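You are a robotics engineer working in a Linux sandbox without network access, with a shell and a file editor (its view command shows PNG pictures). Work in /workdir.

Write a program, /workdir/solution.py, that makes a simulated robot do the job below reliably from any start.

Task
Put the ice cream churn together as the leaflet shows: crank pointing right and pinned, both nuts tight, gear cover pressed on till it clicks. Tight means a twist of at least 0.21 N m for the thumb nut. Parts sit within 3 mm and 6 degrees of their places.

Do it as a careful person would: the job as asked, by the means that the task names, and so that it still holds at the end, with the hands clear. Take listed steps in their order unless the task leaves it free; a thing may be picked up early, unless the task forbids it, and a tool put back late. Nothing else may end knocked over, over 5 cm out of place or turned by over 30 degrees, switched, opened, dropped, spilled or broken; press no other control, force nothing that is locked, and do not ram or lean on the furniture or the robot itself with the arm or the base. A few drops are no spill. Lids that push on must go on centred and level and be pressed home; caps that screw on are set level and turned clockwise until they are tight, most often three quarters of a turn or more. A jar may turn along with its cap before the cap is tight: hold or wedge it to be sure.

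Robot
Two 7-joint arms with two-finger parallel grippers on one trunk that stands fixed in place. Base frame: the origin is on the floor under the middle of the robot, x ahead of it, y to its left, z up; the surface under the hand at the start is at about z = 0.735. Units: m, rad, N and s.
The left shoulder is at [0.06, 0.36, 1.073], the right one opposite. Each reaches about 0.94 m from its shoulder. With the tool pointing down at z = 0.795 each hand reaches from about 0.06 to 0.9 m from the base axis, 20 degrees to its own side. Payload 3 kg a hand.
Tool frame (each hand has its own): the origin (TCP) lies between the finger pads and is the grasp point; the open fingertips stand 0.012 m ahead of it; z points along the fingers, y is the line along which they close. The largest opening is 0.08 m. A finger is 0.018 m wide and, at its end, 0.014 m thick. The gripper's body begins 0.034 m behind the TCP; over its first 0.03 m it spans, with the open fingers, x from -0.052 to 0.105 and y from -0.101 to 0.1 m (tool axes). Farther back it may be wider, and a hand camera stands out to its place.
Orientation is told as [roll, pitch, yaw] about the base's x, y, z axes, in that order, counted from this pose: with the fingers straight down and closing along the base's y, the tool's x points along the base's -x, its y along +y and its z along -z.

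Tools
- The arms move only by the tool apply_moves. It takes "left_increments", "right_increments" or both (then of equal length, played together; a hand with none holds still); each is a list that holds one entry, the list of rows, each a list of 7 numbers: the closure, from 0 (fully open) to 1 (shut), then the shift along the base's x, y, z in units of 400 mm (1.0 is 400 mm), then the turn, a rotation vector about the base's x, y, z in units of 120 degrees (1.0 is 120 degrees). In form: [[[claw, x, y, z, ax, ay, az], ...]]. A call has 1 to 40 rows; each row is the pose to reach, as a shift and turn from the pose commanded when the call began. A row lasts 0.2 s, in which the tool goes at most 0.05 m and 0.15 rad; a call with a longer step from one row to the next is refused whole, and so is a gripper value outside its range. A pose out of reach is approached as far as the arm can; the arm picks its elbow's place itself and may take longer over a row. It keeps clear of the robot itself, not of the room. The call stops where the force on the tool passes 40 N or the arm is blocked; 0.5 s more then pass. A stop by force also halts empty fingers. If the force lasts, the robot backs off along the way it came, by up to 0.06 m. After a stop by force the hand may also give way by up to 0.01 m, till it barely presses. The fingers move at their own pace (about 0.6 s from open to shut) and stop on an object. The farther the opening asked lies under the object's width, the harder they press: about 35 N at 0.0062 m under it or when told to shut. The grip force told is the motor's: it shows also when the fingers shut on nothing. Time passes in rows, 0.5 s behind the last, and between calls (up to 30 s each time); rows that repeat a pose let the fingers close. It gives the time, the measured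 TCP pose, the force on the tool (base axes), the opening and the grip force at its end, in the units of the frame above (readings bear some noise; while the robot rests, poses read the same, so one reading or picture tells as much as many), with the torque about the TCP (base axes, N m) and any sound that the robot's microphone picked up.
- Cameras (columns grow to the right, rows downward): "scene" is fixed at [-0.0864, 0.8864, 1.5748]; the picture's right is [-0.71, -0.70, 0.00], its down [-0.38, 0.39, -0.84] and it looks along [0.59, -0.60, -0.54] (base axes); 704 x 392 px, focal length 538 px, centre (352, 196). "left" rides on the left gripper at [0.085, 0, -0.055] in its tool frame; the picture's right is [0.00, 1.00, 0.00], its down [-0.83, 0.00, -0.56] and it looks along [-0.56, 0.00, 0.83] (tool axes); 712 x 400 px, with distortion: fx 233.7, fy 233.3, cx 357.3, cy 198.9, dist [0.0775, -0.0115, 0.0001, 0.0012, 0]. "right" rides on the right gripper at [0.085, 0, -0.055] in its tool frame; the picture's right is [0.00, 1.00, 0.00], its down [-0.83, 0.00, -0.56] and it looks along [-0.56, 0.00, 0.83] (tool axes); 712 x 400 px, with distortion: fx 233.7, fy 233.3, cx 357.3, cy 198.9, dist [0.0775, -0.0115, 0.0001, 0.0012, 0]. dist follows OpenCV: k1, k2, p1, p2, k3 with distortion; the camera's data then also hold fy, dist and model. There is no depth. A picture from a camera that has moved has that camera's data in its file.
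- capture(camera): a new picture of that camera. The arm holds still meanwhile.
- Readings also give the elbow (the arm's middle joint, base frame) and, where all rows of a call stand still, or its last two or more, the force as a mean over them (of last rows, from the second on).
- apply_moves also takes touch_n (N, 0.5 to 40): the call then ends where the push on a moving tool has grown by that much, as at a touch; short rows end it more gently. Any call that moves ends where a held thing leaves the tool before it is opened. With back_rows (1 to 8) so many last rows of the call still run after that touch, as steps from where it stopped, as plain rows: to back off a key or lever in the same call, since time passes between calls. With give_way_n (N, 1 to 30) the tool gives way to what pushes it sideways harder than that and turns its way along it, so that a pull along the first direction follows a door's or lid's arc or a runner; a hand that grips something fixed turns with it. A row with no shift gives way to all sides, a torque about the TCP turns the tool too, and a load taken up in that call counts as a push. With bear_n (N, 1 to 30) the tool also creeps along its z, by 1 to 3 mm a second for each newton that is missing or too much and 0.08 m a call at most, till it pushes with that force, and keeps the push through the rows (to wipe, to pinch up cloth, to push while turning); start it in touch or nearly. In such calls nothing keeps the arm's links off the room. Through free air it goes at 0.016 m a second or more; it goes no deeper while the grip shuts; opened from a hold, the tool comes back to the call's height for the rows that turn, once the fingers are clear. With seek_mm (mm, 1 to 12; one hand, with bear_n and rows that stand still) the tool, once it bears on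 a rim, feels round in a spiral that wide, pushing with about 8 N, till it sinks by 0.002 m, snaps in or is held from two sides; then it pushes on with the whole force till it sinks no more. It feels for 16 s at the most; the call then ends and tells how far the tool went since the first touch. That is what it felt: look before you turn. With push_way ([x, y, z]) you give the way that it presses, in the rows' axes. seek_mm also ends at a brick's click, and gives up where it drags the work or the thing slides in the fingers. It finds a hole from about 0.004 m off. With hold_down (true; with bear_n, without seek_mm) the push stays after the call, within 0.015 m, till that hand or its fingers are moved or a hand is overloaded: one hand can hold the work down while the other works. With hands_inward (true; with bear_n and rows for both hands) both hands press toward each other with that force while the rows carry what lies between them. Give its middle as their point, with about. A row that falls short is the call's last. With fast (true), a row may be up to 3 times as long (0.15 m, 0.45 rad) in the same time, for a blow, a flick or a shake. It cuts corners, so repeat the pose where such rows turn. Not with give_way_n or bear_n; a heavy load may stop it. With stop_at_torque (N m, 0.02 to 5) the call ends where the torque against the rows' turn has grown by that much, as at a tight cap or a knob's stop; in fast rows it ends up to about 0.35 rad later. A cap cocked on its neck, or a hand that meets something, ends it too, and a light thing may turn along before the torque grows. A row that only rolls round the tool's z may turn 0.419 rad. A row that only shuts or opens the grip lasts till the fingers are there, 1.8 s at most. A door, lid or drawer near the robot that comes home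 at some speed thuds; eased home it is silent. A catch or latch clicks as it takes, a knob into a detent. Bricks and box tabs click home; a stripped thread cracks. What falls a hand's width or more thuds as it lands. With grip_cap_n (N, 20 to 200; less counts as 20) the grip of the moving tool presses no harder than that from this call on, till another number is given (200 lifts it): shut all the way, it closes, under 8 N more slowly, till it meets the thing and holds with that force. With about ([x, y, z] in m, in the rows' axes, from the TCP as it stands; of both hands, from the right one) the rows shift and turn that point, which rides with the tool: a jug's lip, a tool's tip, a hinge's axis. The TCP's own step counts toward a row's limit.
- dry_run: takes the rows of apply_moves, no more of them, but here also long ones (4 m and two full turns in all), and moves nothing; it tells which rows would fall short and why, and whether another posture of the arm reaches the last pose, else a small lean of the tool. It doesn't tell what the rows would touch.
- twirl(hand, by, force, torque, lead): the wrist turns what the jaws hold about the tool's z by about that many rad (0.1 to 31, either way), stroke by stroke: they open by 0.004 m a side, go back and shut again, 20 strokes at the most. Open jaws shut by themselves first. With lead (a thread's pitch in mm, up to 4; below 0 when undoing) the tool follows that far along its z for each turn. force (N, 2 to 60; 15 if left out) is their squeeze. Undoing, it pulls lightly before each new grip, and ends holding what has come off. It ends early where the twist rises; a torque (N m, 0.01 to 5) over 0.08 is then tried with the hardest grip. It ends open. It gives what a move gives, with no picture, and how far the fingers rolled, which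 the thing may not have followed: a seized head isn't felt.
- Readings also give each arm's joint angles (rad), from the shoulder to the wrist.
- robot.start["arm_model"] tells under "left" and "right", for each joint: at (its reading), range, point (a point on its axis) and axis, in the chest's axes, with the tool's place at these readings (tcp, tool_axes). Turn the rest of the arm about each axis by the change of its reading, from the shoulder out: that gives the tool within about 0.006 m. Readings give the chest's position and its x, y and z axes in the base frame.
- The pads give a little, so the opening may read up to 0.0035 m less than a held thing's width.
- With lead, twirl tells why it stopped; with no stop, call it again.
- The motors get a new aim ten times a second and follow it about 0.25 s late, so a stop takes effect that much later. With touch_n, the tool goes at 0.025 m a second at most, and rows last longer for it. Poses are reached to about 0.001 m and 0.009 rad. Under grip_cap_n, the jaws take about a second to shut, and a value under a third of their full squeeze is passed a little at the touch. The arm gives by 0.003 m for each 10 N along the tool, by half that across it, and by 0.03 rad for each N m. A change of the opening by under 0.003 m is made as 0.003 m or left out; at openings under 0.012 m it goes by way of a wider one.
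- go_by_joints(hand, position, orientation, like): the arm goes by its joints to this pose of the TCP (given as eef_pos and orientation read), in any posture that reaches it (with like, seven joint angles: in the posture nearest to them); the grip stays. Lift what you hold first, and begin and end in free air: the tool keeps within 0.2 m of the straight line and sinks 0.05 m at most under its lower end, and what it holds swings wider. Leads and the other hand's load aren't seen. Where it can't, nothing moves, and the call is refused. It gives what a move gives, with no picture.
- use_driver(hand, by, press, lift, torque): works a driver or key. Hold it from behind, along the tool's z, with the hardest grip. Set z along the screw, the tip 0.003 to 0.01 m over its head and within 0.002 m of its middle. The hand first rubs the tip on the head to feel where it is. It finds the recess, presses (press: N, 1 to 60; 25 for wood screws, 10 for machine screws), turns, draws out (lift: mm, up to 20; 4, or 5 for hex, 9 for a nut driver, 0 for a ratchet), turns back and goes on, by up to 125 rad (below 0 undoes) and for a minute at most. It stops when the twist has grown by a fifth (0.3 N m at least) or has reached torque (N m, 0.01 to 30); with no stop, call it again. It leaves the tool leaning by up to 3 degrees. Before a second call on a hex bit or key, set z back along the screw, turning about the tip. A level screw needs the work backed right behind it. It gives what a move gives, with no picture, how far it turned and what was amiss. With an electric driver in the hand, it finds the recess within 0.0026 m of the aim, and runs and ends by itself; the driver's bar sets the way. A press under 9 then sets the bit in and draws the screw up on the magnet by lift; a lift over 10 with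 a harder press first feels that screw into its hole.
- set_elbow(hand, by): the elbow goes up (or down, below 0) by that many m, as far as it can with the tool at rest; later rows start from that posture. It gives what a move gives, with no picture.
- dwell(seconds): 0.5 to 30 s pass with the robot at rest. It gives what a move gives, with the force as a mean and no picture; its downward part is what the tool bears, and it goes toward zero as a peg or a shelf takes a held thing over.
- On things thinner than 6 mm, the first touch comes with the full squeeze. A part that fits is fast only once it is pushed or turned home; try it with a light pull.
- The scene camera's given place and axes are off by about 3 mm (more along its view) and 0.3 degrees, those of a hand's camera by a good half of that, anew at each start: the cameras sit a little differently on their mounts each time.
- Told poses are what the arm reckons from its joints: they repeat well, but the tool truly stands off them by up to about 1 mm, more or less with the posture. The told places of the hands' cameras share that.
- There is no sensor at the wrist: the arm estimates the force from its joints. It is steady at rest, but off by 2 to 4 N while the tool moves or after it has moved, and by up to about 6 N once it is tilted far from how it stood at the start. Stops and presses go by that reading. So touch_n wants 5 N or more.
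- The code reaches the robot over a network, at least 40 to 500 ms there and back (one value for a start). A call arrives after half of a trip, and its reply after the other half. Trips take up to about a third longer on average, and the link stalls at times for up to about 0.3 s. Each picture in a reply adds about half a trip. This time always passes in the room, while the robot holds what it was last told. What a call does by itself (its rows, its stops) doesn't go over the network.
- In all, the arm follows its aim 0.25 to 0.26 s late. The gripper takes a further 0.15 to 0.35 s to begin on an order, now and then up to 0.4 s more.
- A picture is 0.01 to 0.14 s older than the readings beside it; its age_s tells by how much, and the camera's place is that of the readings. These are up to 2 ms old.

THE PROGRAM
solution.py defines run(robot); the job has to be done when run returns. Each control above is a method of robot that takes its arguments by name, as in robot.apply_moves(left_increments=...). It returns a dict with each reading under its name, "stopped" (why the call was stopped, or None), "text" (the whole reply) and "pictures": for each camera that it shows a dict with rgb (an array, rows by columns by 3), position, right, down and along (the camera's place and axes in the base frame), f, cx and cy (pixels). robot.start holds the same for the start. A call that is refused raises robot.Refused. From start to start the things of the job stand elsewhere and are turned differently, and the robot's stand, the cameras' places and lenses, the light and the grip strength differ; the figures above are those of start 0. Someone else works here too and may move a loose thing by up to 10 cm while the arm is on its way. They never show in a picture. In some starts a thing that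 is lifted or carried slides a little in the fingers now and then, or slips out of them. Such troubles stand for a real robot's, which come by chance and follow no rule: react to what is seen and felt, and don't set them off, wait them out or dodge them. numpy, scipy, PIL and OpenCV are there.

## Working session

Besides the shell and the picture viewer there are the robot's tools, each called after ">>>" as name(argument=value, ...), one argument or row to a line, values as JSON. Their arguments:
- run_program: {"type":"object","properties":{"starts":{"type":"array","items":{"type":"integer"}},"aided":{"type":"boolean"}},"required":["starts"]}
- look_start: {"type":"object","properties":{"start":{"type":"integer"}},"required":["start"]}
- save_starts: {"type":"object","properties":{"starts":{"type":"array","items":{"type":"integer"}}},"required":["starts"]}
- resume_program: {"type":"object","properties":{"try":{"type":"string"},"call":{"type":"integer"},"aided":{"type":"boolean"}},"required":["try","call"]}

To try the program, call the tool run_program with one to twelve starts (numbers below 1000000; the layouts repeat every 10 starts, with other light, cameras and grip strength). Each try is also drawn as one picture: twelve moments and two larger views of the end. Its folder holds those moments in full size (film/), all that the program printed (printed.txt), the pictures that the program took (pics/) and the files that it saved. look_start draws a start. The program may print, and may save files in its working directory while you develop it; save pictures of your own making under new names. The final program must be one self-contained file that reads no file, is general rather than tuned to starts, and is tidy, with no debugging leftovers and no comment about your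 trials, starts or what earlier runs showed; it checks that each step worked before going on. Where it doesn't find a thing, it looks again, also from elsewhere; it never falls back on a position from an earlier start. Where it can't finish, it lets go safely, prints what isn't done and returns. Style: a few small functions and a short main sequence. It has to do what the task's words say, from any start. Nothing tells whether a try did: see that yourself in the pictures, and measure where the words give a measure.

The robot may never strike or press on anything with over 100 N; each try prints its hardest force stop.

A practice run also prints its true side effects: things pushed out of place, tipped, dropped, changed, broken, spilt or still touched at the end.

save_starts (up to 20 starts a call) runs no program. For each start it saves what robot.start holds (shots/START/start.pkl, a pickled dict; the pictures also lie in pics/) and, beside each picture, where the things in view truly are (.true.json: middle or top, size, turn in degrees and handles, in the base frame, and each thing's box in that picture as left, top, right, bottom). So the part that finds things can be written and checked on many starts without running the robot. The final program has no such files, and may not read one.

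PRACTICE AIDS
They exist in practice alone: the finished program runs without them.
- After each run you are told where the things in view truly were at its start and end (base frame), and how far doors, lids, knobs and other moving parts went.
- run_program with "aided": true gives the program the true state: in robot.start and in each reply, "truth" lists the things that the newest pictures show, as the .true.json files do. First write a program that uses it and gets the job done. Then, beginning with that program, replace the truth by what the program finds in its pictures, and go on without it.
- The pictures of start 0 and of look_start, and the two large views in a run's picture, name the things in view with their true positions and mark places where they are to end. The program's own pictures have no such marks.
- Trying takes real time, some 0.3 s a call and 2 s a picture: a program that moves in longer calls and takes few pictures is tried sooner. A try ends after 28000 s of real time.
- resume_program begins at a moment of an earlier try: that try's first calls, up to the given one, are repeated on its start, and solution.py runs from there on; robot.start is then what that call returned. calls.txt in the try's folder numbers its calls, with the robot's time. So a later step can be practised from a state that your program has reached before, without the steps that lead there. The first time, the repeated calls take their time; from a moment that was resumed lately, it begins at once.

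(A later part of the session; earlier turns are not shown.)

```bash
cd /workdir; cat src/e_plan.py
```

```text
# ---------------------------------------------------------------- planning

PICK_GAP, PUT_GAP = 16, 6  # by how much the jaws stand wider than the part
NO_GRIP = 20               # the cost of a drag after which a part still can't be taken up
DEPTHS = [(0, 3, 0), (0, 8, 0.2), (5, 8, 3), (-5, 8, 3)]  # the TCP's x and z from the pinch, and what that costs


@cache
def hand_points(width, gap, finger_room, hand_room):
    """Points round the hand and all that its fingers sweep, with that much room beside the fingers and round the rest."""
    tips = fingers(min(80, width + gap)).skin(2.5, finger_room)[0]
    tips = tips[(np.abs(tips[:, 1]) > min(80, width + gap) / 2 + 4) & (tips[:, 2] > -12.1)]
    closed = fingers(width + 3).skin(2.5)[0]
    body, normals = HAND.skin(7, hand_room)
    return np.asfortranarray(np.vstack([tips, closed[closed[:, 2] < 10], body[normals[:, 2] < 0.5]]), np.float32)


@cache
def grips_on(part):
    """The hand's poses on a part that keep clear of it, at any lean and depth; their widths; their costs."""
    found = []
    for (pinch, width, cost), lean, flip, (x, z, more) in product(part.pinches, range(-180, 180, 6), (0, 180), DEPTHS):
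        G = pinch @ pose(pitch=lean) @ pose(x, 0, z, flip)
        hits, grazes = (part.shape.meets(moved(G, hand_points(width, PICK_GAP, room, 3))) for room in (0, 2))
        if not hits:
            found.append((G, width, cost + more + 4 * grazes))
    return [np.array(column) for column in zip(*found)]


class Relief:
    """The heights of things over the table, on a grid of 2 mm."""

    def __init__(self, bodies):
        self.top = np.full(700 * 900, TABLE + 0.5, np.float32)
        for shape, T in bodies:
            np.maximum.at(self.top, *self.cells(T, shape.cloud))
        self.points = cKDTree(np.vstack([moved(T, shape.cloud[::7]) for shape, T in bodies]))

    @staticmethod
    def cells(T, points):
        x, y, z = T[:3, :3].astype(np.float32) @ points.T + T[:3, 3:].astype(np.float32)
        return (x / 2).astype(np.int32) * 900 + (y / 2 + 450).astype(np.int32), z

    def clearance(self, T, points):
        """How far the points could sink."""
        cells, heights = self.cells(T, points)
        return (heights - self.top.take(cells, mode='clip')).min()

    def tallest(self, T, points):
        """The greatest height over or under the points."""
        return self.top.take(self.cells(T, points)[0], mode='clip').max() - TABLE

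    def strain(self, arm, H):
        """What it costs an arm to stand at these poses; infinite also where its wrist would hit."""
        costs = arm.strain(H)
        room = self.points.query(arm.wrist_balls(H[costs < np.inf]), distance_upper_bound=90)[0].min(axis=1)
        costs[costs < np.inf] += np.where(room < 70, np.inf, (90 - room).clip(0) / 15)
        return costs

    def risk(self, H, width, gap):
        """What it costs to lower a hand to this pose: nothing with room to spare, infinite if it would hit."""
        poses = [H, above(H, 40)] if abs(H[2, 1]) > 0.1 else [H]
        for cost, rooms in ((np.inf, (0, 4)), (2, (2, 8)), (0.7, (4, 14))):
            if any(self.clearance(T, hand_points(width, gap, *rooms)) < 0 for T in poses):
                return cost
        return 0


@dataclass
class Plan:
    arm: Arm
    grip: np.ndarray  # the hand's pose on the part
    width: float      # between the fingers
    end: np.ndarray   # the part's pose where it goes
    final: bool       # whether that is its seat


class Planner:
    """Chooses the arm and the grip for a part's next move."""

    def __init__(self, arms, part, obstacles):
        self.arms, self.part, self.relief = arms, part, Relief(obstacles)
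        self.grips, self.widths, self.costs = grips_on(part)
        self.picks = self.takes(part.pose)
        for H in part.balked[1:]:
            turns = inv(H) @ part.pose @ part.turns()[:, None, None] @ self.grips
            self.picks += 3 * (np.trace(turns, axis1=-2, axis2=-1) > 3.7)

    def takes(self, T):
        """The costs of taking the part up from a pose, by turn, arm and grip; infinite if it would catch under the churn."""
        caught = self.relief.tallest(T, self.part.shape.cloud) > 112 and not self.part.perched
        return self.stances(T @ self.part.turns(), PICK_GAP) + (np.inf if caught else 0)

    def stances(self, places, gap):
        """The costs of holding the part at these poses, by place, arm and grip."""
        hands = places[:, None] @ self.grips
        costs = np.stack([self.relief.strain(arm, hands) for arm in self.arms], 1) + self.costs / 2
        for place, grip in np.argwhere(np.isfinite(costs).any(axis=1)):
            costs[place, :, grip] += self.relief.risk(hands[place, grip], self.widths[grip], gap)
        return costs

    def best(self, ends, puts, finals, limit=np.inf):
        """The cheapest move to one of the ends, of which so many are the seat; None if none costs less than the limit."""
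        total = self.picks.min(axis=0) + puts.min(axis=0)
        arm, grip = np.unravel_index(total.argmin(), total.shape)
        if total[arm, grip] < limit:
            turn, end = self.part.turns()[self.picks[:, arm, grip].argmin()], puts[:, arm, grip].argmin()
            return Plan(self.arms[arm], turn @ self.grips[grip], self.widths[grip], ends[end] @ inv(turn), end < finals)

    @cached_property
    def seats(self):
        """The part's poses on its seat, and the costs of putting it there, which wants a good grip and an upright hand."""
        home, out = (self.part.target(off) @ self.part.turns() for off in (0, np.linalg.norm(self.part.entry)))
        awkward = 2 * self.costs + (lean_of(home[0] @ self.grips) - 20).clip(0)
        return home, np.maximum(self.stances(home, PUT_GAP), self.stances(out, PUT_GAP)) + awkward

    def layovers(self, spots):
        """Poses in which the part can be let go at the spots, the costs of that, and of taking it up as it then lies."""
        places = [(T @ pose(yaw=yaw), cost) for T, cost in spots for yaw in range(0, 360, 30)]
        places, costs = (np.array(column) for column in zip(*places))
        ends, puts, picks, halo = [], [], {}, self.part.shape.skin(5, 8)[0]
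        for (pitch, roll), tilt in [(rest, 0) for rest in self.part.rests] + [self.part.sway] * bool(self.part.sway):
            ends.append(places @ self.part.shape.resting(pitch + tilt, roll))
            stances = self.stances(ends[-1], PICK_GAP)
            stances[[self.relief.tallest(T, halo) > 1 for T in ends[-1]]] = np.inf
            puts.append((stances + costs[:, None, None] + bool(pitch) + 2 * bool(tilt), picks.setdefault((pitch, roll), stances)))
        return np.concatenate(ends), *np.concatenate(puts, axis=1)

    def aside(self, spots):
        return self.best(*self.layovers(spots)[:2], 0) if spots else None

    def direct(self):
        return self.best(*self.seats, len(self.seats[0]), 10)

    def roundabout(self, spots):
        """The first of up to four moves that take the part to its seat by way of the table."""
        if not spots or self.picks.min() == np.inf:
            return None
        (seats, mounts), (ends, puts, picks) = self.seats, self.layovers(spots)
        onward = mounts.min(axis=0)
        for _ in range(3):
            via = puts + 4 + (picks + onward).min(axis=(1, 2), keepdims=True)
            onward = np.minimum(onward, via.min(axis=0))
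        return self.best(np.concatenate([seats, ends]), np.concatenate([mounts, via]), len(seats))


def outline(bodies):
    return np.vstack([moved(T, shape.cloud[::5])[:, :2] for shape, T in bodies])


def gaps(bodies, spots):
    """How far each of the spots is from the nearest of the bodies, seen from above."""
    return cKDTree(outline(bodies)).query(spots)[0]


def crowding(obstacles, part, spots):
    """The room that a part has at each of the spots, and what it costs to have it there."""
    rooms = gaps(obstacles, spots) - (part.shape.high - part.shape.low).max() / 2
    return rooms, (90 - rooms).clip(0) / 25 + (np.abs(spots[:, 0] - 735) - 60).clip(0) / 75


def free_spots(obstacles, part):
    """A few places on the table with room round them, each with its cost."""
    spots, found = np.array(list(product(range(625, 851, 25), range(-450, 626, 25)))), []
    rooms, costs = crowding(obstacles, part, spots)
    costs += np.linalg.norm(spots - part.middle[:2], axis=1) / 150
    for i in np.argsort(costs):
        if rooms[i] > 15 and len(found) < 14 and all(np.linalg.norm(spots[i] - T[:2, 3]) > 60 for T, _ in found):
            found.append((pose(*spots[i], TABLE), costs[i]))
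    return found


def open_ways(obstacles, part):
    """The shifts along the table that take a part past its neighbours, each with the cost of where it ends."""
    points = moved(part.pose, part.shape.cloud[::9])
    near = cKDTree(np.vstack([moved(T, shape.cloud) for shape, T in obstacles]))
    for heading, length in product(range(0, 360, 15), (35, 70, 110)):
        shift = length * pose(yaw=heading)[:3, 0]
        touching = [np.isfinite(near.query(points + share * shift, distance_upper_bound=4)[0]).sum() for share in (0, 0.3, 0.6, 1)]
        if max(touching) == touching[0] and (points + shift)[:, 0].min() > NEAR + 25:
            yield shift, crowding(obstacles, part, (part.middle + shift)[None, :2])[1][0]


def presses(arms, part):
    """Ways to press on a low part near its middle with shut fingers: the cost, the arm and the hand's pose."""
    own, hand, shut = Relief([part.body]), HAND.skin(7, 4)[0], fingers(0).cloud
    tips, middle = shut[shut[:, 2] < -4], moved(part.pose, part.shape.cloud).mean(axis=0)
    axes = part.pose[:3, [0, 1] if abs(part.pose[2, 2]) > 0.9 else [2]].T  # so that it won't roll away
    for axis, share, yaw, lean in product(axes, np.arange(-3, 4) / 10, range(0, 360, 30), range(-48, 49, 12)):
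        H = pose(*(middle + share * part.shape.size * axis)[:2], 0, yaw, lean) @ pose(-6 * np.sign(lean), 0, 12)
        H[2, 3] -= own.clearance(H, tips)
        if 3 < moved(H, tips)[:, 2].min() - TABLE < 80 and min(own.clearance(H, shut), own.clearance(H, hand)) > -1:
            cost = 10 * abs(share) + abs(lean) / 24 + RANDOM.uniform()
            yield from ((cost + arm.strain(H) / 4, arm, H) for arm in arms if arm.strain(H) < np.inf)


def drags(arms, obstacles, part):
    """Ways to slide a part along the table under a fingertip: the cost, the arm, the hand's start and the shift."""
    planner, hand = Planner(arms, part, obstacles), hand_points(0, 0, 2, 8)
    relief, rolling = planner.relief, np.cross(part.pose[:3, 2], UP) * (not part.period)

    def free(arm, *path):
        return relief.strain(arm, np.array(path)).max() < np.inf and all(relief.clearance(H, hand) > 0 for H in path)

    starts = sorted((start for start in presses(arms, part) if free(*start[1:])), key=itemgetter(0))
    for shift, cost in open_ways(obstacles, part):
        lag = rolling * (rolling @ shift) / 2  # what rolls goes half as far as the finger
        cost += np.linalg.norm(lag) / 5 + min(NO_GRIP, planner.takes(pose(*shift - lag) @ part.pose).min())
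        for more, arm, H in starts[:50]:
            if free(arm, *(pose(*share * shift) @ H for share in (0.3, 0.7, 1))):
                yield cost + more + RANDOM.uniform(), arm, H, shift
                break


def tugs(arms, obstacles, tub, goal):
    """Ways to slide the tub to a goal by its rim or an ear: the cost, the arm, the grip and its width."""
    relief, shift = Relief(obstacles), goal[:2, 3] - tub.pose[:2, 3]
    turn = np.radians(yaw_of(goal) - yaw_of(tub.pose))
    holds = [(pose(yaw=a) @ pose(82, 0, 108), 14) for a in range(0, 360, 5)] + [(pose(0, y, 133), 58) for y in (97, -97)]
    for arm, (hold, width), flip in product(arms, holds, (90, -90)):
        grip = hold @ pose(yaw=flip)
        lever = (tub.pose @ grip)[:2, 3] - tub.pose[:2, 3]
        twist = abs(lever[0] * shift[1] - lever[1] * shift[0] - 60 ** 2 * turn) - 0.2 * lever @ shift  # the grip takes little
        cost = arm.strain(tub.pose @ grip) + arm.strain(goal @ grip) + relief.risk(tub.pose @ grip, width, PICK_GAP)
        if cost < np.inf:
            yield twist / 200 + cost, arm, grip, width
```

```bash
cd /workdir; cat src/g_job.py
```

```text
# ---------------------------------------------------------------- the job

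WORK_SPOT = pose(722, 80, TABLE)  # where both arms reach all over the tub
LOOKOUTS = [[pose(600, 400, 1000), pose(790, 280, 1000), pose(600, -60, 1000), pose(790, -200, 1000)],
            [pose(700, 520, 1000, -40), pose(780, 100, 1020, 40), pose(560, 200, 1000), pose(700, -380, 1000, 40),
             pose(780, -10, 1020, -40), pose(560, -220, 1000)]]
MISSES = [(0, 0, 0), (0, 0, 0), (1.3, 0, 1), (-1.3, 0, -1), (0, 1.3, 0), (0, -1.3, 0), *product((2, -2), (2, -2), [0])]
THREAD, NUT_TRAVEL, NUT_TORQUE = 1.25, 7.5, 0.35


class Job:
    def __init__(self, robot):
        self.arms, self.bench = [Arm(robot, 'left'), Arm(robot, 'right')], Bench()
        self.taken_at = None

    # -------- moving and looking

    def travel(self, arm, goal):
        """Sends the other arm home, then goes over the goal; an empty arm whose elbow has swung out goes by its home."""
        for one in sorted(self.arms, key=lambda one: one is arm):
            twisted = one.opening > 0 and np.abs(one.joints[[0, 2]]).max() > 1.2
            if twisted or one is not arm and apart(one.aim, one.home)[0] > 5:
                self.cruise(one, one.home)
            if twisted:
                one.untwist()
        self.cruise(arm, goal)

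    def cruise(self, arm, goal):
        """Rises, with its load, clear of all that stands, and goes over the goal."""
        parts = [p for p in self.bench.parts if p.local is not None]
        held = [p for p in parts if p.base is arm]
        points = np.vstack([hand_points(80, 0, 0, 4)] + [moved(p.local, p.shape.cloud) for p in held])
        depths = [-(points @ H[2, :3]).min() for H in [arm.aim, *arm.path(goal)]]
        depths += [p.droop for p in held if p.pose[2, 2] < 0.9]
        tops = [moved(p.pose, p.shape.cloud)[:, 2].max() for p in parts if p not in held]
        height = max(tops + [TABLE + 150]) + 14 + max(depths)
        if arm.aim[2, 3] < height:
            arm.rise(height - arm.aim[2, 3], 25)
        arm.go(pose(z=max(0, height - goal[2, 3])) @ goal, 35)

    def easiest(self, hands):
        """The arm, and the one of these poses, that go together best."""
        return min(product(self.arms, hands), key=lambda pair: pair[0].strain(pair[1]))

    def look(self, arm):
        """A picture that shows nothing to have moved."""
        view = arm.look()
        if self.bench.check(view):
            raise Setback('something has been moved')
        return view

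    def close_views(self, point, height):
        """Pictures of a point from three sides, with the hand at that height or as near to it as there is room."""
        arm, relief, views = self.arms[int(point[1] < 50)], Relief(self.bench.obstacles()), []
        arm.opening = 80
        for turn in (-70, 0, 70):
            H = arm.drawn_in(pose(*point[:2], height, arm.bearing(pose(*point)) + turn - 20 * arm.sign) @ pose(-25))
            while relief.risk(pose(z=-15) @ H, 80, 0):
                H = pose(z=15) @ H
            self.travel(arm, H)
            arm.go(H, 15)
            views.append(arm.look())
        return views

    def seek(self, part):
        """Looks closely for a part near the place where it is thought to be."""
        part.lose()
        views = self.close_views(part.middle, TABLE + part.shape.high[2] + 55)
        self.bench.find(part, views, part.middle)
        if not part.lost:
            self.bench.measure_lean(part, views)

    def survey(self):
        """Looks over the table, and again from elsewhere, till no part is lost."""
        bench, views = self.bench, []
        for lookouts in LOOKOUTS:
            for H in lookouts if bench.missing() else ():
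                arm = self.arms[int(H[1, 3] < 50)]
                arm.opening = 80
                self.travel(arm, H)
                views.append(arm.look())
                bench.check(views[-1])
            missing = bench.missing()
            for part in missing + [bench.leaflet] * bench.leaflet.lost:
                bench.find(part, views)
            for part in missing:
                if part.tumbled and not part.lost and part is not bench.tub:
                    self.seek(part)

    # -------- taking and putting

    def approach(self, arm, part, grip):
        """Brings the open fingers round the part, measuring it on the way."""
        planned, H, turn = part.pose, part.pose @ grip, 2 * bool(part.figure.period)
        self.travel(arm, arm.drawn_in(pose(*H[:2, 3], TABLE + 200, yaw_of(H))))
        views = [self.look(arm)]
        self.bench.measure(part, views, (2, 2, 0, 0, 0, turn))
        self.cruise(arm, above(part.pose @ grip, 40))
        arm.go(above(part.pose @ grip, 40), 15)
        views.append(self.look(arm))
        if self.bench.measure(part, views, (1, 1, 0, 0, 0, turn)) < 0.35:
            part.lose()
        if part.shape is GEAR and part.figure.period < 360:
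            self.bench.measure_turn(part, views[-1:], (0, 22.5, -22.5, 45), 7)  # its square bore, by whole teeth
        if part.lost or np.any(np.array(apart(planned, part.pose)) > (6, 10)):
            raise Setback(f'the {part.name} does not lie as planned')
        arm.go(above(part.pose @ grip, 22), 9)
        arm.lower(part.pose @ grip)

    def take(self, part, plan):
        arm = plan.arm
        arm.opening = min(80, plan.width + PICK_GAP)
        part.balked += (part.pose @ plan.grip,)
        self.approach(arm, part, plan.grip)
        arm.set_jaws(0)
        if abs(arm.width - plan.width) > 3:
            part.lose()
            raise Setback(f'the {part.name} is not in the grip')
        self.taken_at, part.balked = arm.aim, ()
        part.hand_to(arm)
        part.local[1, 3] -= (part.local @ plan.grip)[1, 3]  # the closing fingers have centred it
        arm.rise(25, 6)

    def hover(self, part, place):
        """Brings the held part to a pose; gives a picture from there, which tells how it now lies in the hand."""
        arm = part.base
        arm.go(place @ inv(part.local), 15)
        view = arm.look()
        self.must_hold(part)
        if self.bench.measure_held(part, view) < 0.27:
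            raise Setback(f'the {part.name} has swung in the fingers')
        return view

    @staticmethod
    def must_hold(part):
        if part.base.width < 3:
            raise Setback(f'the {part.name} has slipped')

    @staticmethod
    def let_go(part, base):
        arm = part.base
        arm.move(arm.pose, 4)
        part.hand_to(base)
        arm.set_jaws(arm.width + PUT_GAP)
        arm.go(above(arm.aim, 30), 8)

    def put_down(self, part, H):
        """Lowers the hand toward a pose till the part that it holds stands on the table, and looks how it lies then."""
        arm = part.base
        self.travel(arm, H)
        self.must_hold(part)
        arm.go(pose(z=max(20, TABLE + part.droop + 12 - H[2, 3])) @ H, 15)
        for _ in range(3):
            if arm.pose[2, 3] > H[2, 3] + 4:
                arm.move(pose(z=-6) @ H, 2.5, touch_n=6)
        self.let_go(part, None)
        self.seek(part)

    # -------- making room

    def drag(self, part, arm, start, shift):
        """Presses on a part and slides it along the table."""
        part.lose()
        arm.opening = 3
        self.travel(arm, start)
        arm.go(pose(z=25) @ start, 15)
        arm.move(pose(z=-8) @ start, 3, touch_n=6)
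        arm.bear(-UP, 12)
        arm.move(pose(*shift) @ arm.pose, 5, bear_n=12, push_way=[0, 0, -1])
        arm.aim = arm.pose
        arm.rise(30, 8)
        part.pose = pose(*shift) @ part.pose
        self.seek(part)

    def pull(self, goals, costs):
        """Slides the tub to that one of the goals that costs least, together with the way to get it there."""
        tub, obstacles = self.bench.tub, self.bench.obstacles()
        ways = [(cost + more, goal, *way) for goal, cost in zip(goals, costs)
                for more, *way in tugs(self.arms, obstacles, tub, goal)]
        if not ways:
            tub.lose()
            raise Setback('the tub is out of reach')
        _, goal, arm, grip, width = min(ways, key=itemgetter(0))
        arm.opening = width + PICK_GAP
        self.approach(arm, tub, grip)
        tub.lose()
        arm.set_jaws(0)
        arm.go(goal @ grip, 6)
        arm.set_jaws(width + PICK_GAP)
        arm.rise(70, 12)

    def pull_off(self, part):
        """Slides the churn away from a part, and as little as may be into other things."""
        churn = self.bench.whole(self.bench.tub)
        goals = np.array([churn[0].pose @ pose(*70 * pose(yaw=a)[:3, 0]) for a in range(0, 360, 30)])
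        own, rest = (gaps(bodies, goals[:, :2, 3]) for bodies in ([part.body], self.bench.obstacles(part, *churn)))
        astray = np.linalg.norm(goals[:, :3, 3] - WORK_SPOT[:3, 3], axis=1)
        self.pull(goals, (2 * (116 - rest).clip(0) + 2 * (astray - 80).clip(0) - own) / 5)

    def dislodge(self, part, neighbours=()):
        """Frees a part that can't be taken up: drags it or one of its neighbours, or slides the churn away."""
        bench = self.bench
        ways = [(cost, one, way) for one in (part, *neighbours) for cost, *way in drags(self.arms, bench.obstacles(one), one)]
        if gaps([p.body for p in bench.whole(bench.tub)], outline([part.body])).min() < 110:
            ways.append((NO_GRIP, bench.tub, None))
        if not ways:
            part.lose()
            raise Setback(f'no way to get at the {part.name}')
        _, one, way = min(ways, key=lambda way: way[0] + 6 * way[1].slides)
        one.slides += 1
        return self.drag(one, *way) if way else self.pull_off(part)

    def set_aside(self, part, *taken):
        """Moves a part to a free spot that is clear of the (shape, pose) pairs too; tells whether there was a way."""
        obstacles = self.bench.obstacles(part)
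        plan = Planner(self.arms, part, obstacles).aside(free_spots([*obstacles, *taken], part))
        if plan:
            self.take(part, plan)
            self.put_down(part, plan.end @ plan.grip)
        return bool(plan)

    def next_move(self, part, *without):
        planner = Planner(self.arms, part, self.bench.obstacles(part, *without))
        return planner.direct() or planner.roundabout(free_spots(self.bench.obstacles(part), part))

    def make_room(self, part):
        """Moves what keeps the hands from a part's seat or from the part."""
        if Planner(self.arms, part, self.bench.obstacles(part)).seats[1].min() == np.inf and not self.fetch():
            return
        near, stuck = sorted(set(self.bench.movable()) - {part}, key=lambda p: np.linalg.norm(p.middle - part.middle)), []
        for neighbour in near[:3]:
            plan = self.next_move(part, neighbour)
            if plan and self.set_aside(neighbour, (HAND, part.pose @ plan.grip), (HAND, plan.end @ plan.grip)):
                return
            stuck += [neighbour] * bool(plan)
        self.dislodge(part, stuck)

    # -------- the steps

    def fetch(self):
        """Slides the tub to where it is worked on, after clearing its way; tells whether it is there."""
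        tub = self.bench.tub
        if apart(tub.pose, WORK_SPOT)[0] < 12:
            return True
        way = np.linspace(tub.pose[:3, 3], WORK_SPOT[:3, 3], 5)
        for part in self.bench.movable():
            if gaps([part.body], way[1:, :2]).min() < 116:
                if not self.set_aside(part, *[(TUB, pose(*p, yaw_of(tub.pose))) for p in way]):
                    self.dislodge(part)
                return False
        self.pull([WORK_SPOT], [0])

    def mount(self, part):
        """Makes one move that brings a part nearer to its seat; tells whether it sits there."""
        if part.lost:
            return self.search_seat(part)
        if part.perched and self.set_aside(part):  # on the table it is plainer how it lies
            return False
        self.bench.prefer_upright(part)
        plan = self.next_move(part)
        if not plan:
            return self.make_room(part)
        turn = inv(part.target()) @ plan.end
        if part.shape is FRAME and plan.final:
            self.centre_shaft(part)
        self.take(part, plan)
        return self.insert(part, turn) if plan.final else self.put_down(part, plan.end @ plan.grip)

    def centre_shaft(self, frame):
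        """Pinches the dasher's shaft square and into the tub's middle, so that the frame won't rest on its shoulder."""
        tub, dasher = self.bench.tub, self.bench.dasher
        for yaw in (0, 90):
            arm, H = self.easiest(tub.pose @ np.array([pose(z=144, yaw=a) for a in (yaw, yaw + 180)]))
            arm.opening, grip = 22, inv(tub.pose) @ H
            self.travel(arm, H)
            arm.go(pose(z=35) @ H, 15)
            self.bench.measure_churn(arm.look(), frame)
            arm.lower(tub.pose @ pose(yaw=wrap(yaw_of(dasher.pose) - yaw_of(tub.pose), 90)) @ grip)
            arm.set_jaws(0)
            arm.go(tub.pose @ grip, 4)
            arm.set_jaws(22)
            arm.rise(30, 8)
            dasher.pose = tub.pose @ pose(z=dasher.pose[2, 3] - TABLE)

    def insert(self, part, turn):
        """Brings the held part gently to its seat; where it catches, it looks and aims anew."""
        arm, depth = part.base, np.linalg.norm(part.entry)
        self.travel(arm, part.target(depth) @ turn @ inv(part.local))
        for x, y, yaw in MISSES:
            self.bench.measure_churn(self.hover(part, pose(z=22) @ part.target(depth) @ turn), part)
            miss = pose(0, x, y) if part.entry[0] else pose(x, y, 0, 180 * yaw / part.shape.size)
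            grip, arm.heard = miss @ turn @ inv(part.local), False
            arm.go(part.target(depth + 3) @ grip, 4)
            arm.move(part.target(-4) @ grip, 1 + depth / 70, touch_n=6)
            if self.push_home(part) and self.release(part):
                return True
            arm.go(part.target(depth + 3) @ grip, 3)
        self.bench.tub.lose()
        raise Setback(f'the {part.name} does not go in')

    def push_home(self, part):
        """Pushes lightly and gives way sideways while the part gets on; tells whether it is home."""
        arm, way, short = part.base, (part.target() - part.target(1))[:3, 3], np.inf
        while part.short() < short - 1 and short > 1:
            short = part.short()
            self.must_hold(part)
            arm.bear(way, 8, give_way_n=1.5)
        if part.shape is not COVER or part.short() > part.catch:
            return part.short() < part.catch and apart(part.pose, part.target())[0] < part.catch + 5
        for force in (20, 30, 30):
            if not arm.heard:
                arm.bear(way, force)
        return arm.heard

    def release(self, part):
        """Lets go of a part on its seat and looks at it; takes the frame again if that has come to rest cocked."""
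        arm, H = part.base, part.base.pose
        self.let_go(part, part.parent)
        view = arm.look()
        if part.shape is not FRAME or self.bench.sits_level(part, view):
            if not self.bench.is_seated(part, [view]):
                raise Setback(f'the {part.name} is not on its seat')
            return True
        arm.lower(H)
        arm.set_jaws(0)
        part.hand_to(arm)
        return False

    def search_seat(self, part):
        """Looks on the churn for a part that isn't on the table; tells whether it has dropped into its seat."""
        views = self.close_views(part.target()[:3, 3], TABLE + 220)
        if part.shape is not COVER and self.bench.is_seated(part, views):  # the cover wouldn't have clicked
            return True
        self.bench.find_perched(part, views)
        if part.lost:
            raise Setback(f'the {part.name} is nowhere to be seen')

    def tighten(self, nut):
        """Runs the nut down its stud, and then on with the hardest squeeze till the twist rises or the pads slip."""
        arm, H = self.easiest(pose(*nut.pose[:3, 3] + 17 * UP) @ nut.turns())
        arm.opening, lowest, hard_calls = 43, nut.seat[2, 3] - NUT_TRAVEL, 0
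        self.travel(arm, H)
        for _ in range(9):
            arm.go(pose(z=30) @ H, 8)
            view = arm.look()
            self.bench.measure_churn(view, nut)
            if self.bench.measure(nut, [view], (0.2, 0.2, 3, 0, 0, 0)) < 0.3:
                nut.lose()
                break
            down = nut.local[2, 3] < lowest + 1.5
            arm.lower(pose(*nut.pose[:3, 3] + 17 * UP, yaw_of(H)))
            stop = arm.twirl(by=31, lead=THREAD, torque=NUT_TORQUE, force=60 if down else 15)
            run = THREAD * abs(arm.reply['fingers rolled']) / 2 / np.pi
            nut.local = pose(*nut.seat[:2, 3], max(lowest, nut.local[2, 3] - run))
            arm.rise(30, 8)
            hard_calls += down
            if down and 'twist' in stop or hard_calls > 1:
                return True
        raise Setback('the nut does not go down')

    def advance(self, part):
        """Does the next thing that a part needs; tells whether it is done."""
        if part is self.bench.tub:
            return self.fetch()
        return (part.mounted or self.mount(part)) and (part.shape is not NUT or self.tighten(part))

    # -------- setbacks

    def recover(self):
        """Empties the hands: what is still held goes back to where it was taken, what has slipped is lost."""
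        for part in self.bench.parts:
            if part.base in self.arms:
                with suppress(Setback):
                    part.base.set_jaws(0)
                    self.must_hold(part)
                    self.put_down(part, self.taken_at)
            if part.base in self.arms:
                part.lose()
        for arm in self.arms:
            if arm.opening == 0:
                arm.set_jaws(arm.width + 10)

    def achieve(self, part):
        """Works on a part till it is done; tells whether it is."""
        for _ in range(20):
            try:
                self.survey()
                if self.bench.tub.lost:
                    raise Setback('the tub is nowhere to be seen')
                if self.advance(part):
                    return True
            except Setback as setback:
                print(f'{part.name}: {setback}')
                self.recover()
        return False

    def park(self):
        for arm in self.arms:
            with suppress(Setback):
                self.cruise(arm, arm.home)


def run(robot):
    job = Job(robot)
    parts = job.bench.parts
    for i, part in enumerate(parts):
        if not job.achieve(part):
            print('Not done:', ', '.join(p.name for p in parts[i:]))
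            break
    job.park()
```

```bash
cd /workdir; cat src/f_bench.py src/d_arm.py
```

```text
# ---------------------------------------------------------------- what stands where

class Bench:
    def __init__(self):
        self.parts, self.leaflet, self.holder = churn(), Part('leaflet', LEAFLET), Part('holder', HOLDER, 0)
        self.tub, self.dasher, self.pin = self.parts[0], self.parts[2], self.parts[-1]

    def bodies(self, *but):
        known = [p for p in [*self.parts, self.holder] if not (self.tub if p.mounted else p).lost]
        return [p.body for p in known if p not in but]

    def obstacles(self, *but):
        """What the hands keep clear of: the churn too while it is lost."""
        more = [self.leaflet] * (not self.leaflet.lost) + self.whole(self.tub) * self.tub.lost
        return self.bodies(*but) + [p.body for p in more if p.local is not None]

    def whole(self, part):
        """A part with all that is mounted on it."""
        return [part] + [p for p in self.parts if p.mounted and part is self.tub]

    def loose(self):
        return [p for p in self.parts if not p.base and not p.lost]

    def missing(self):
        return sorted((p for p in self.parts if p.lost), key=lambda p: -p.shape.size)

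    def movable(self):
        """What may be set aside; the pin stays in its holder, as it can't stand alone."""
        return [p for p in self.loose() if p is not self.tub and not (p is self.pin and p.pose[2, 2] > 0.9)]

    def prefer_upright(self, part):
        """Lets a like part that stands go first."""
        for twin in self.loose():
            if twin.shape is part.shape and twin.pose[2, 2] > part.pose[2, 2] + 0.1 and not part.perched:
                part.local, part.figure, twin.local, twin.figure = twin.local, twin.figure, part.local, part.figure

    def ranges(self, part, rest, near):
        """The lowest and the highest x, y and yaw of each stretch of the table in which a part is looked for."""
        turn = {TUB: 100, LEAFLET: 45}.get(part.shape, 360)
        table = (NEAR, RIGHT, -turn), (FAR, LEFT, turn)

        def around(point, reach):
            return np.clip([(*point[:2] - reach, -turn), (*point[:2] + reach, turn)], *table)

        if part is self.pin and rest == UPRIGHT and not self.holder.lost:
            return [around(self.holder.middle, 2)]
        if near is not None:
            return [around(near, 40)]
        return [table, around(part.middle, 150)] if part.tumbled else [table]

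    def masks(self, view, others):
        """The pixels in which a part may show, and those in which the table may show round it."""
        mask = view.open_pixels(others)
        return mask, mask if self.leaflet.lost else mask & view.open_pixels([self.leaflet.body])

    def find(self, part, views, near=None):
        """Searches the table, or the place round a point, for a part in the ways in which it may lie."""
        part.lost, found, last = True, [], part.local
        others, least = self.bodies(), 0.05 if part is self.tub else 0.25  # what is in the tub hides its colours
        masks = [self.masks(view, others) for view in views]

        def weigh(figure, place):
            part.pose, wide = figure.at(place), 1.5 + figure.radius / 25
            motion, quality = fit([p.body for p in self.whole(part)], views, pose(*place[:2], TABLE),
                                  (wide, wide, 0, 0, 0, 4), others)
            place, part.local = figure.place(motion @ part.pose), last
            score = figure.score(place[None], views, masks)[0][0]
            if quality > 0.36 and score > least:
                found.append((quality + score, figure, place))

        for rest in {UPRIGHT, *part.rests * part.tumbled}:
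            figure = Figure(part.shape, part.period, *rest)
            for low, high in self.ranges(part, rest, near):
                places = figure.search(views, masks, low, high)
                for place in places[figure.score(places, views, masks)[0] > least - 0.03]:
                    weigh(figure, place)
        if found:
            _, figure, place = max(found, key=itemgetter(0))
            for turn in (-18, -9, 9, 18) * bool(figure.period):
                weigh(figure, place + (0, 0, turn))
            _, part.figure, place = max(found, key=itemgetter(0))
            part.pose, part.lost = part.figure.at(place), False
            if part is self.pin and self.holder.lost:
                self.holder.pose, self.holder.lost = part.pose, False

    def find_perched(self, part, views):
        """Searches round its seat for a part that has fallen onto the churn."""
        others, found = self.bodies(part), []
        for T in likely_poses(part.shape, part.target(np.linalg.norm(part.entry) / 2), views, others):
            for spread in (6, 3):
                motion, quality = fit([(part.shape, T)], views, pose(*moved(T, part.shape.middle)), [spread] * 6, others)
                T = motion @ T
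            points = moved(T, part.shape.cloud[::9])
            room = np.min([shape.distance(moved(inv(U), points)) for shape, U in others], axis=0)
            borne = room.min() < 5 and np.mean(room < 0.5) < 0.35 and points[:, 2].min() > TABLE
            found.append((quality * borne, T))
        quality, T = max(found, key=itemgetter(0))
        if quality > 0.45:
            part.pose, part.lost = T, False

    def check(self, view):
        """Marks the loose parts as lost that the view shows to be gone from their places; tells whether any are."""
        loose = self.loose()
        for part in loose:
            things = self.whole(part)
            others = self.bodies(*things)
            score, shown = part.figure.score(part.figure.place(part.pose)[None], [view], [self.masks(view, others)])
            if shown > 0.4 and score < 0.15 and unit(view.eye - part.middle)[2] > 0.3:
                if fit([p.body for p in things], [view], part.pose, (1, 1, 0, 0, 0, 0), others)[1] < 0.35:
                    part.lose()
        return any(part.lost for part in loose)

    def measure(self, part, views, spread):
        """Refines a part's pose, within a spread along and about the room's axes; tells how well its edges fit."""
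        motion, quality = fit([part.body], views, pose(*part.middle), spread, self.bodies(part))
        part.pose = motion @ part.pose
        return quality

    def is_seated(self, part, views):
        """Whether the views show a part on its seat; it is lost if they don't."""
        dropped = part.lost
        part.settle()
        if dropped and part.shape is DASHER:
            self.measure_turn(part, views, range(-45, 45, 3), 70)
        if self.measure(part, views, (0.7, 0.7, 0, 0, 0, 1.5 * bool(part.period))) < (0.45 if dropped else 0.3):
            part.lose()
        return part.mounted

    def measure_lean(self, part, views):
        """Lets a part lean on something where the views show that to fit clearly better."""
        flat, leaning = (fit([part.body], views, pose(*part.middle), spread, self.bodies(part))
                         for spread in ((1, 1, 0, 0, 0, 2), (2, 2, 3, 7, 7, 3)))
        leans = leaning[1] > flat[1] + 0.1 and leaning[0][2, 2] < np.cos(np.radians(4))
        part.pose = (leaning if leans else flat)[0] @ part.pose

    def sits_level(self, frame, view):
        """Whether the frame lies flat on the tub's ears, rather than tipped on their near edges."""
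        frame.settle()
        motion, _ = fit([frame.body], [view], frame.pose @ pose(-26), (1, 1, 0, 0, 3, 1.5), self.bodies(frame))
        frame.pose = motion @ frame.pose
        return motion[2, 2] > np.cos(np.radians(2))

    def measure_turn(self, part, views, yaws, within):
        """Turns a part by that one of the angles at which its edges within a distance of its top fit best."""
        top, others = part.pose @ pose(z=part.shape.high[2]), self.bodies(part)
        part.pose = max((part.pose @ pose(yaw=a) for a in yaws),
                        key=lambda T: fit([(part.shape, T)], views, top, (0.3, 0.3, 0, 0, 0, 1), others, within)[1])

    def measure_churn(self, view, part):
        """Refines where the tub and all that is on it stand, from the edges near a part's seat."""
        built, centre = self.whole(self.tub), pose(*part.target()[:3, 3])
        motion, quality = fit([p.body for p in built], [view], centre, (2, 2, 0.6, 0, 0, 1), self.bodies(*built),
                              max(60, 15 + part.shape.size))
        if quality < 0.3:
            self.tub.lose()
            raise Setback('the churn is not where it was')
        self.tub.pose = self.tub.figure.at(self.tub.figure.place(motion @ self.tub.pose))

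    def measure_held(self, part, view):
        """Follows a held part that has slid or swung a little between the fingers; tells how well its edges fit."""
        swing = min(1, part.shape.size / 120) ** 2 * np.array([1, 3.5, 2.5])  # small parts hardly swing
        still, slid = (fit([part.body], [view], part.base.pose, spread, self.bodies(part))
                       for spread in ((0.4, 0.2, 0.4, 0, 0.3, 0.3), (1.2, 0.4, 3, *swing)))
        motion, quality = slid if slid[1] > still[1] + 0.08 else still
        part.pose = motion @ part.pose
        return quality


# ---------------------------------------------------------------- arms

CAMERA = pose(-85, 0, 55, 90, 0, 145.77)  # where it is meant to sit on the hand
GIVE = np.array([0.2, 0.2, 0.65])         # how far the tool stays behind the arm's aim, for each N on it


def above(H, height):
    """The pose from which the hand comes down to this one with no sideways sweep of its fingers."""
    return pose(*height * unit(UP - H[2, 1] * H[:3, 1])) @ H


class Setback(Exception):
    """A step went wrong and may be tried again."""


class Arm:
    """One arm. A hand's pose has its origin at the TCP, z up the fingers and the camera toward -x."""

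    def __init__(self, robot, side):
        self.robot, self.side, self.sign = robot, side, 1 if side == 'left' else -1
        self.shoulder, self.home = np.array([60, 360 * self.sign, 1073]), pose(470, 400 * self.sign, 1060)
        self.opening, self.bias, self.heard = 80, np.zeros(3), False
        self.read(robot.start)
        self.calibrate(robot.start['pictures'][side])

    def read(self, reply):
        position, angles, width, self.joints, self.force = (np.array(reply[f'{self.side}_{name}']) for name in (
            'eef_pos', 'orientation', 'gripper_width', 'joint angles', 'ft_force'))
        self.pose = pose(*1000 * position + self.bias, *np.degrees(angles[::-1]))
        self.reply, self.width, self.wrist = reply, 1000 * width, np.degrees(self.joints[6])
        self.heard |= 'heard' in reply

    def locate(self, picture):
        """Takes the hand's pose from that of its camera; in free air the arm's aim is there too."""
        H = View(picture).pose @ inv(CAMERA)
        self.bias += H[:3, 3] - self.pose[:3, 3]
        self.pose = self.aim = H

    def calibrate(self, picture):
        """Finds how the camera truly sits from the outlines of the open finger pads, and how it shows the table."""
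        self.locate(picture)
        view, H = View(picture), self.pose
        guesses = [H @ pose(d, 0, -d) @ inv(H) for d in (0, 3, -3)]
        fits = [(g, *fit([(PadOutlines(), g @ H)], [view], H, (1.5, 1.5, 1.5, 0, 0, 0))) for g in guesses]
        guess, motion, _ = max(fits, key=lambda f: f[2])
        self.fix = inv(view.pose) @ inv(motion @ guess) @ view.pose
        table = np.array(list(product(range(540, 900, 6), range(-400, 500, 6), [TABLE])))
        pixels = view.image[view.pixels(table[view.inside(view.project(table))])]
        seen = tints(pixels)
        usual = np.median(seen, axis=0)
        bare = (np.abs(seen - usual)[:, :2].max(axis=1) < 0.13) & (pixels.max(axis=1) < 245)  # no things, no glare
        self.green = np.r_[np.median(seen[bare, :2], axis=0), usual[2] - 0.05]

    def look(self):
        picture = self.robot.capture(camera=self.side)['pictures'][self.side]
        self.locate(picture)
        return View(picture, self.fix, self.green, [(fingers(round(self.width) - 2), self.pose @ pose(z=-1))])

    # -------- reach

    def bearing(self, H):
        away = H[..., :2, 3] - self.shoulder[:2]
        return np.degrees(np.arctan2(away[..., 1], away[..., 0]))

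    def span(self, H):
        """How far the shoulder is from the wrist at these poses, across the hand and along it."""
        x, y, z = np.einsum('...ji,...j->i...', H[..., :3, :3], self.shoulder - H[..., :3, 3])
        return np.hypot(x, y) - 88, z - 207

    def slack(self, H):
        """How much farther the arm could stretch."""
        return 719 - np.hypot(*self.span(H))

    def strain(self, H):
        """What it costs to stand at these poses: little in the middle of the arm's ranges, infinite beyond them."""
        turn, slack = wrap(yaw_of(H) - self.bearing(H) + 45 * self.sign), self.slack(H)
        lean, roll = lean_of(H), np.degrees(np.arcsin(np.abs(H[..., 2, 1]).clip(0, 1)))
        across = -self.sign * (H[..., 1, 3] + 207 * H[..., 1, 2])  # how far the wrist is on the other arm's side
        beyond = (slack < 7) | (np.abs(turn) > 150 - lean / 2) | (lean > 51) | (roll > 35) | (across > 170)
        beyond |= np.degrees(np.arctan2(*self.span(H))) < 2 + slack / 10  # the wrist can't bend up that far
        cost = np.abs(turn - 45 * self.sign) / 120 + (30 - slack).clip(0) / 12 + (lean + roll) / 32 + across.clip(0) / 100
        return np.where(beyond, np.inf, cost)

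    def wrist_balls(self, H):
        """For each of the poses, the middles of balls of 70 mm radius that hold the wrist and the forearm's end."""
        up = H[:, :3, 2]
        forearm = unit(H[:, :3, 3] + 207 * up - self.shoulder)
        side = unit(np.cross(up, forearm))
        middle = H[:, :3, 3] + 207 * up - 88 * np.cross(side, up)
        return np.stack([middle + a * side - b * forearm for a, b in product((-85, 0, 85), (0, 90))], 1)

    def drawn_in(self, H):
        while self.slack(H) < 2:
            H = pose(*unit(self.shoulder - H[:3, 3])) @ H
        return H

    # -------- moving

    def numbers(self, H, wrist):
        """x, y, z, yaw, pitch and roll; the yaw is counted so that the last joint is within half a turn of `wrist`."""
        roll, pitch, yaw = Rotation.from_matrix(H[:3, :3]).as_euler('xyz', degrees=True)
        middle = self.bearing(H) + wrist * self.sign
        return np.array([*H[:3, 3], middle + wrap(yaw - middle), pitch, roll])

    def path(self, goal, step=35):
        start = self.numbers(self.aim, self.wrist)
        end = self.numbers(goal, self.wrist if apart(self.aim, goal)[1] < 10 else -45)
        count = int(max(np.linalg.norm(end[:3] - start[:3]) / step, np.linalg.norm(end[3:] - start[3:]) / 7)) + 1
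        return [pose(*n) for n in np.linspace(start, end, count + 1)[1:]]

    def row(self, H):
        turn = Rotation.from_matrix(H[:3, :3] @ self.aim[:3, :3].T).as_rotvec(degrees=True)
        return np.r_[1 - self.opening / 80, (H[:3, 3] - self.aim[:3, 3]) / 400, turn / 120].tolist()

    def play(self, path, **options):
        """Runs one call along the poses; tells why it ended early, if it did."""
        try:
            self.read(self.robot.apply_moves(**{self.side + '_increments': [[self.row(H) for H in path]]}, **options))
        except self.robot.Refused as refusal:
            raise Setback(refusal) from None
        stop = self.reply['stopped'] or next((key for key in self.reply if 'out of reach' in key), None)
        self.aim = self.pose if stop else path[-1]
        return stop

    def move(self, goal, step=35, **options):
        """Goes straight to the pose, or as nearly as the arm reaches, by `step` mm a row."""
        path = [self.drawn_in(H) for H in self.path(goal, step)]
        turn = sum(apart(A, B)[1] for A, B in zip(path, path[1:]))
        for piece in np.array_split(path, int(max(len(path) / 39, turn / 140)) + 1):
            stop = self.play(piece, **options)
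            if stop:
                return stop

    def go(self, goal, step, **options):
        stop = self.move(goal, step, **options)
        if stop:
            raise Setback(stop)

    def rise(self, height, step):
        self.go(pose(z=height) @ self.aim, step)

    def lower(self, goal):
        """Comes down the last bit by feel; it may touch just short of the pose."""
        if self.move(goal, 4, touch_n=8) and apart(self.pose, goal)[0] > 3.5:
            raise Setback('the hand has met something')

    def bear(self, way, force, **options):
        """Pushes that way with a force, and keeps it up."""
        if not self.play([self.aim] * 10, bear_n=force, push_way=way.tolist(), **options):
            self.aim = pose(*way * np.clip(-self.force @ way, 0, force) * GIVE) @ self.pose

    def untwist(self):
        """Takes the arm's usual posture, at its home."""
        with suppress(self.robot.Refused):
            self.read(self.robot.go_by_joints(hand=self.side, position=(self.home[:3, 3] / 1000).tolist(),
                                              orientation=[0, 0, 0], like=[0, -0.4, 0, 2.4, 0, 1.1, 0]))
        self.aim = self.pose

    def twirl(self, **options):
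        self.read(self.robot.twirl(hand=self.side, **options))
        self.aim, self.opening = self.pose, min(80, self.width)
        return self.reply['stopped'] or ''

    def set_jaws(self, opening):
        self.opening = min(80, opening)
        self.play([self.aim])
```

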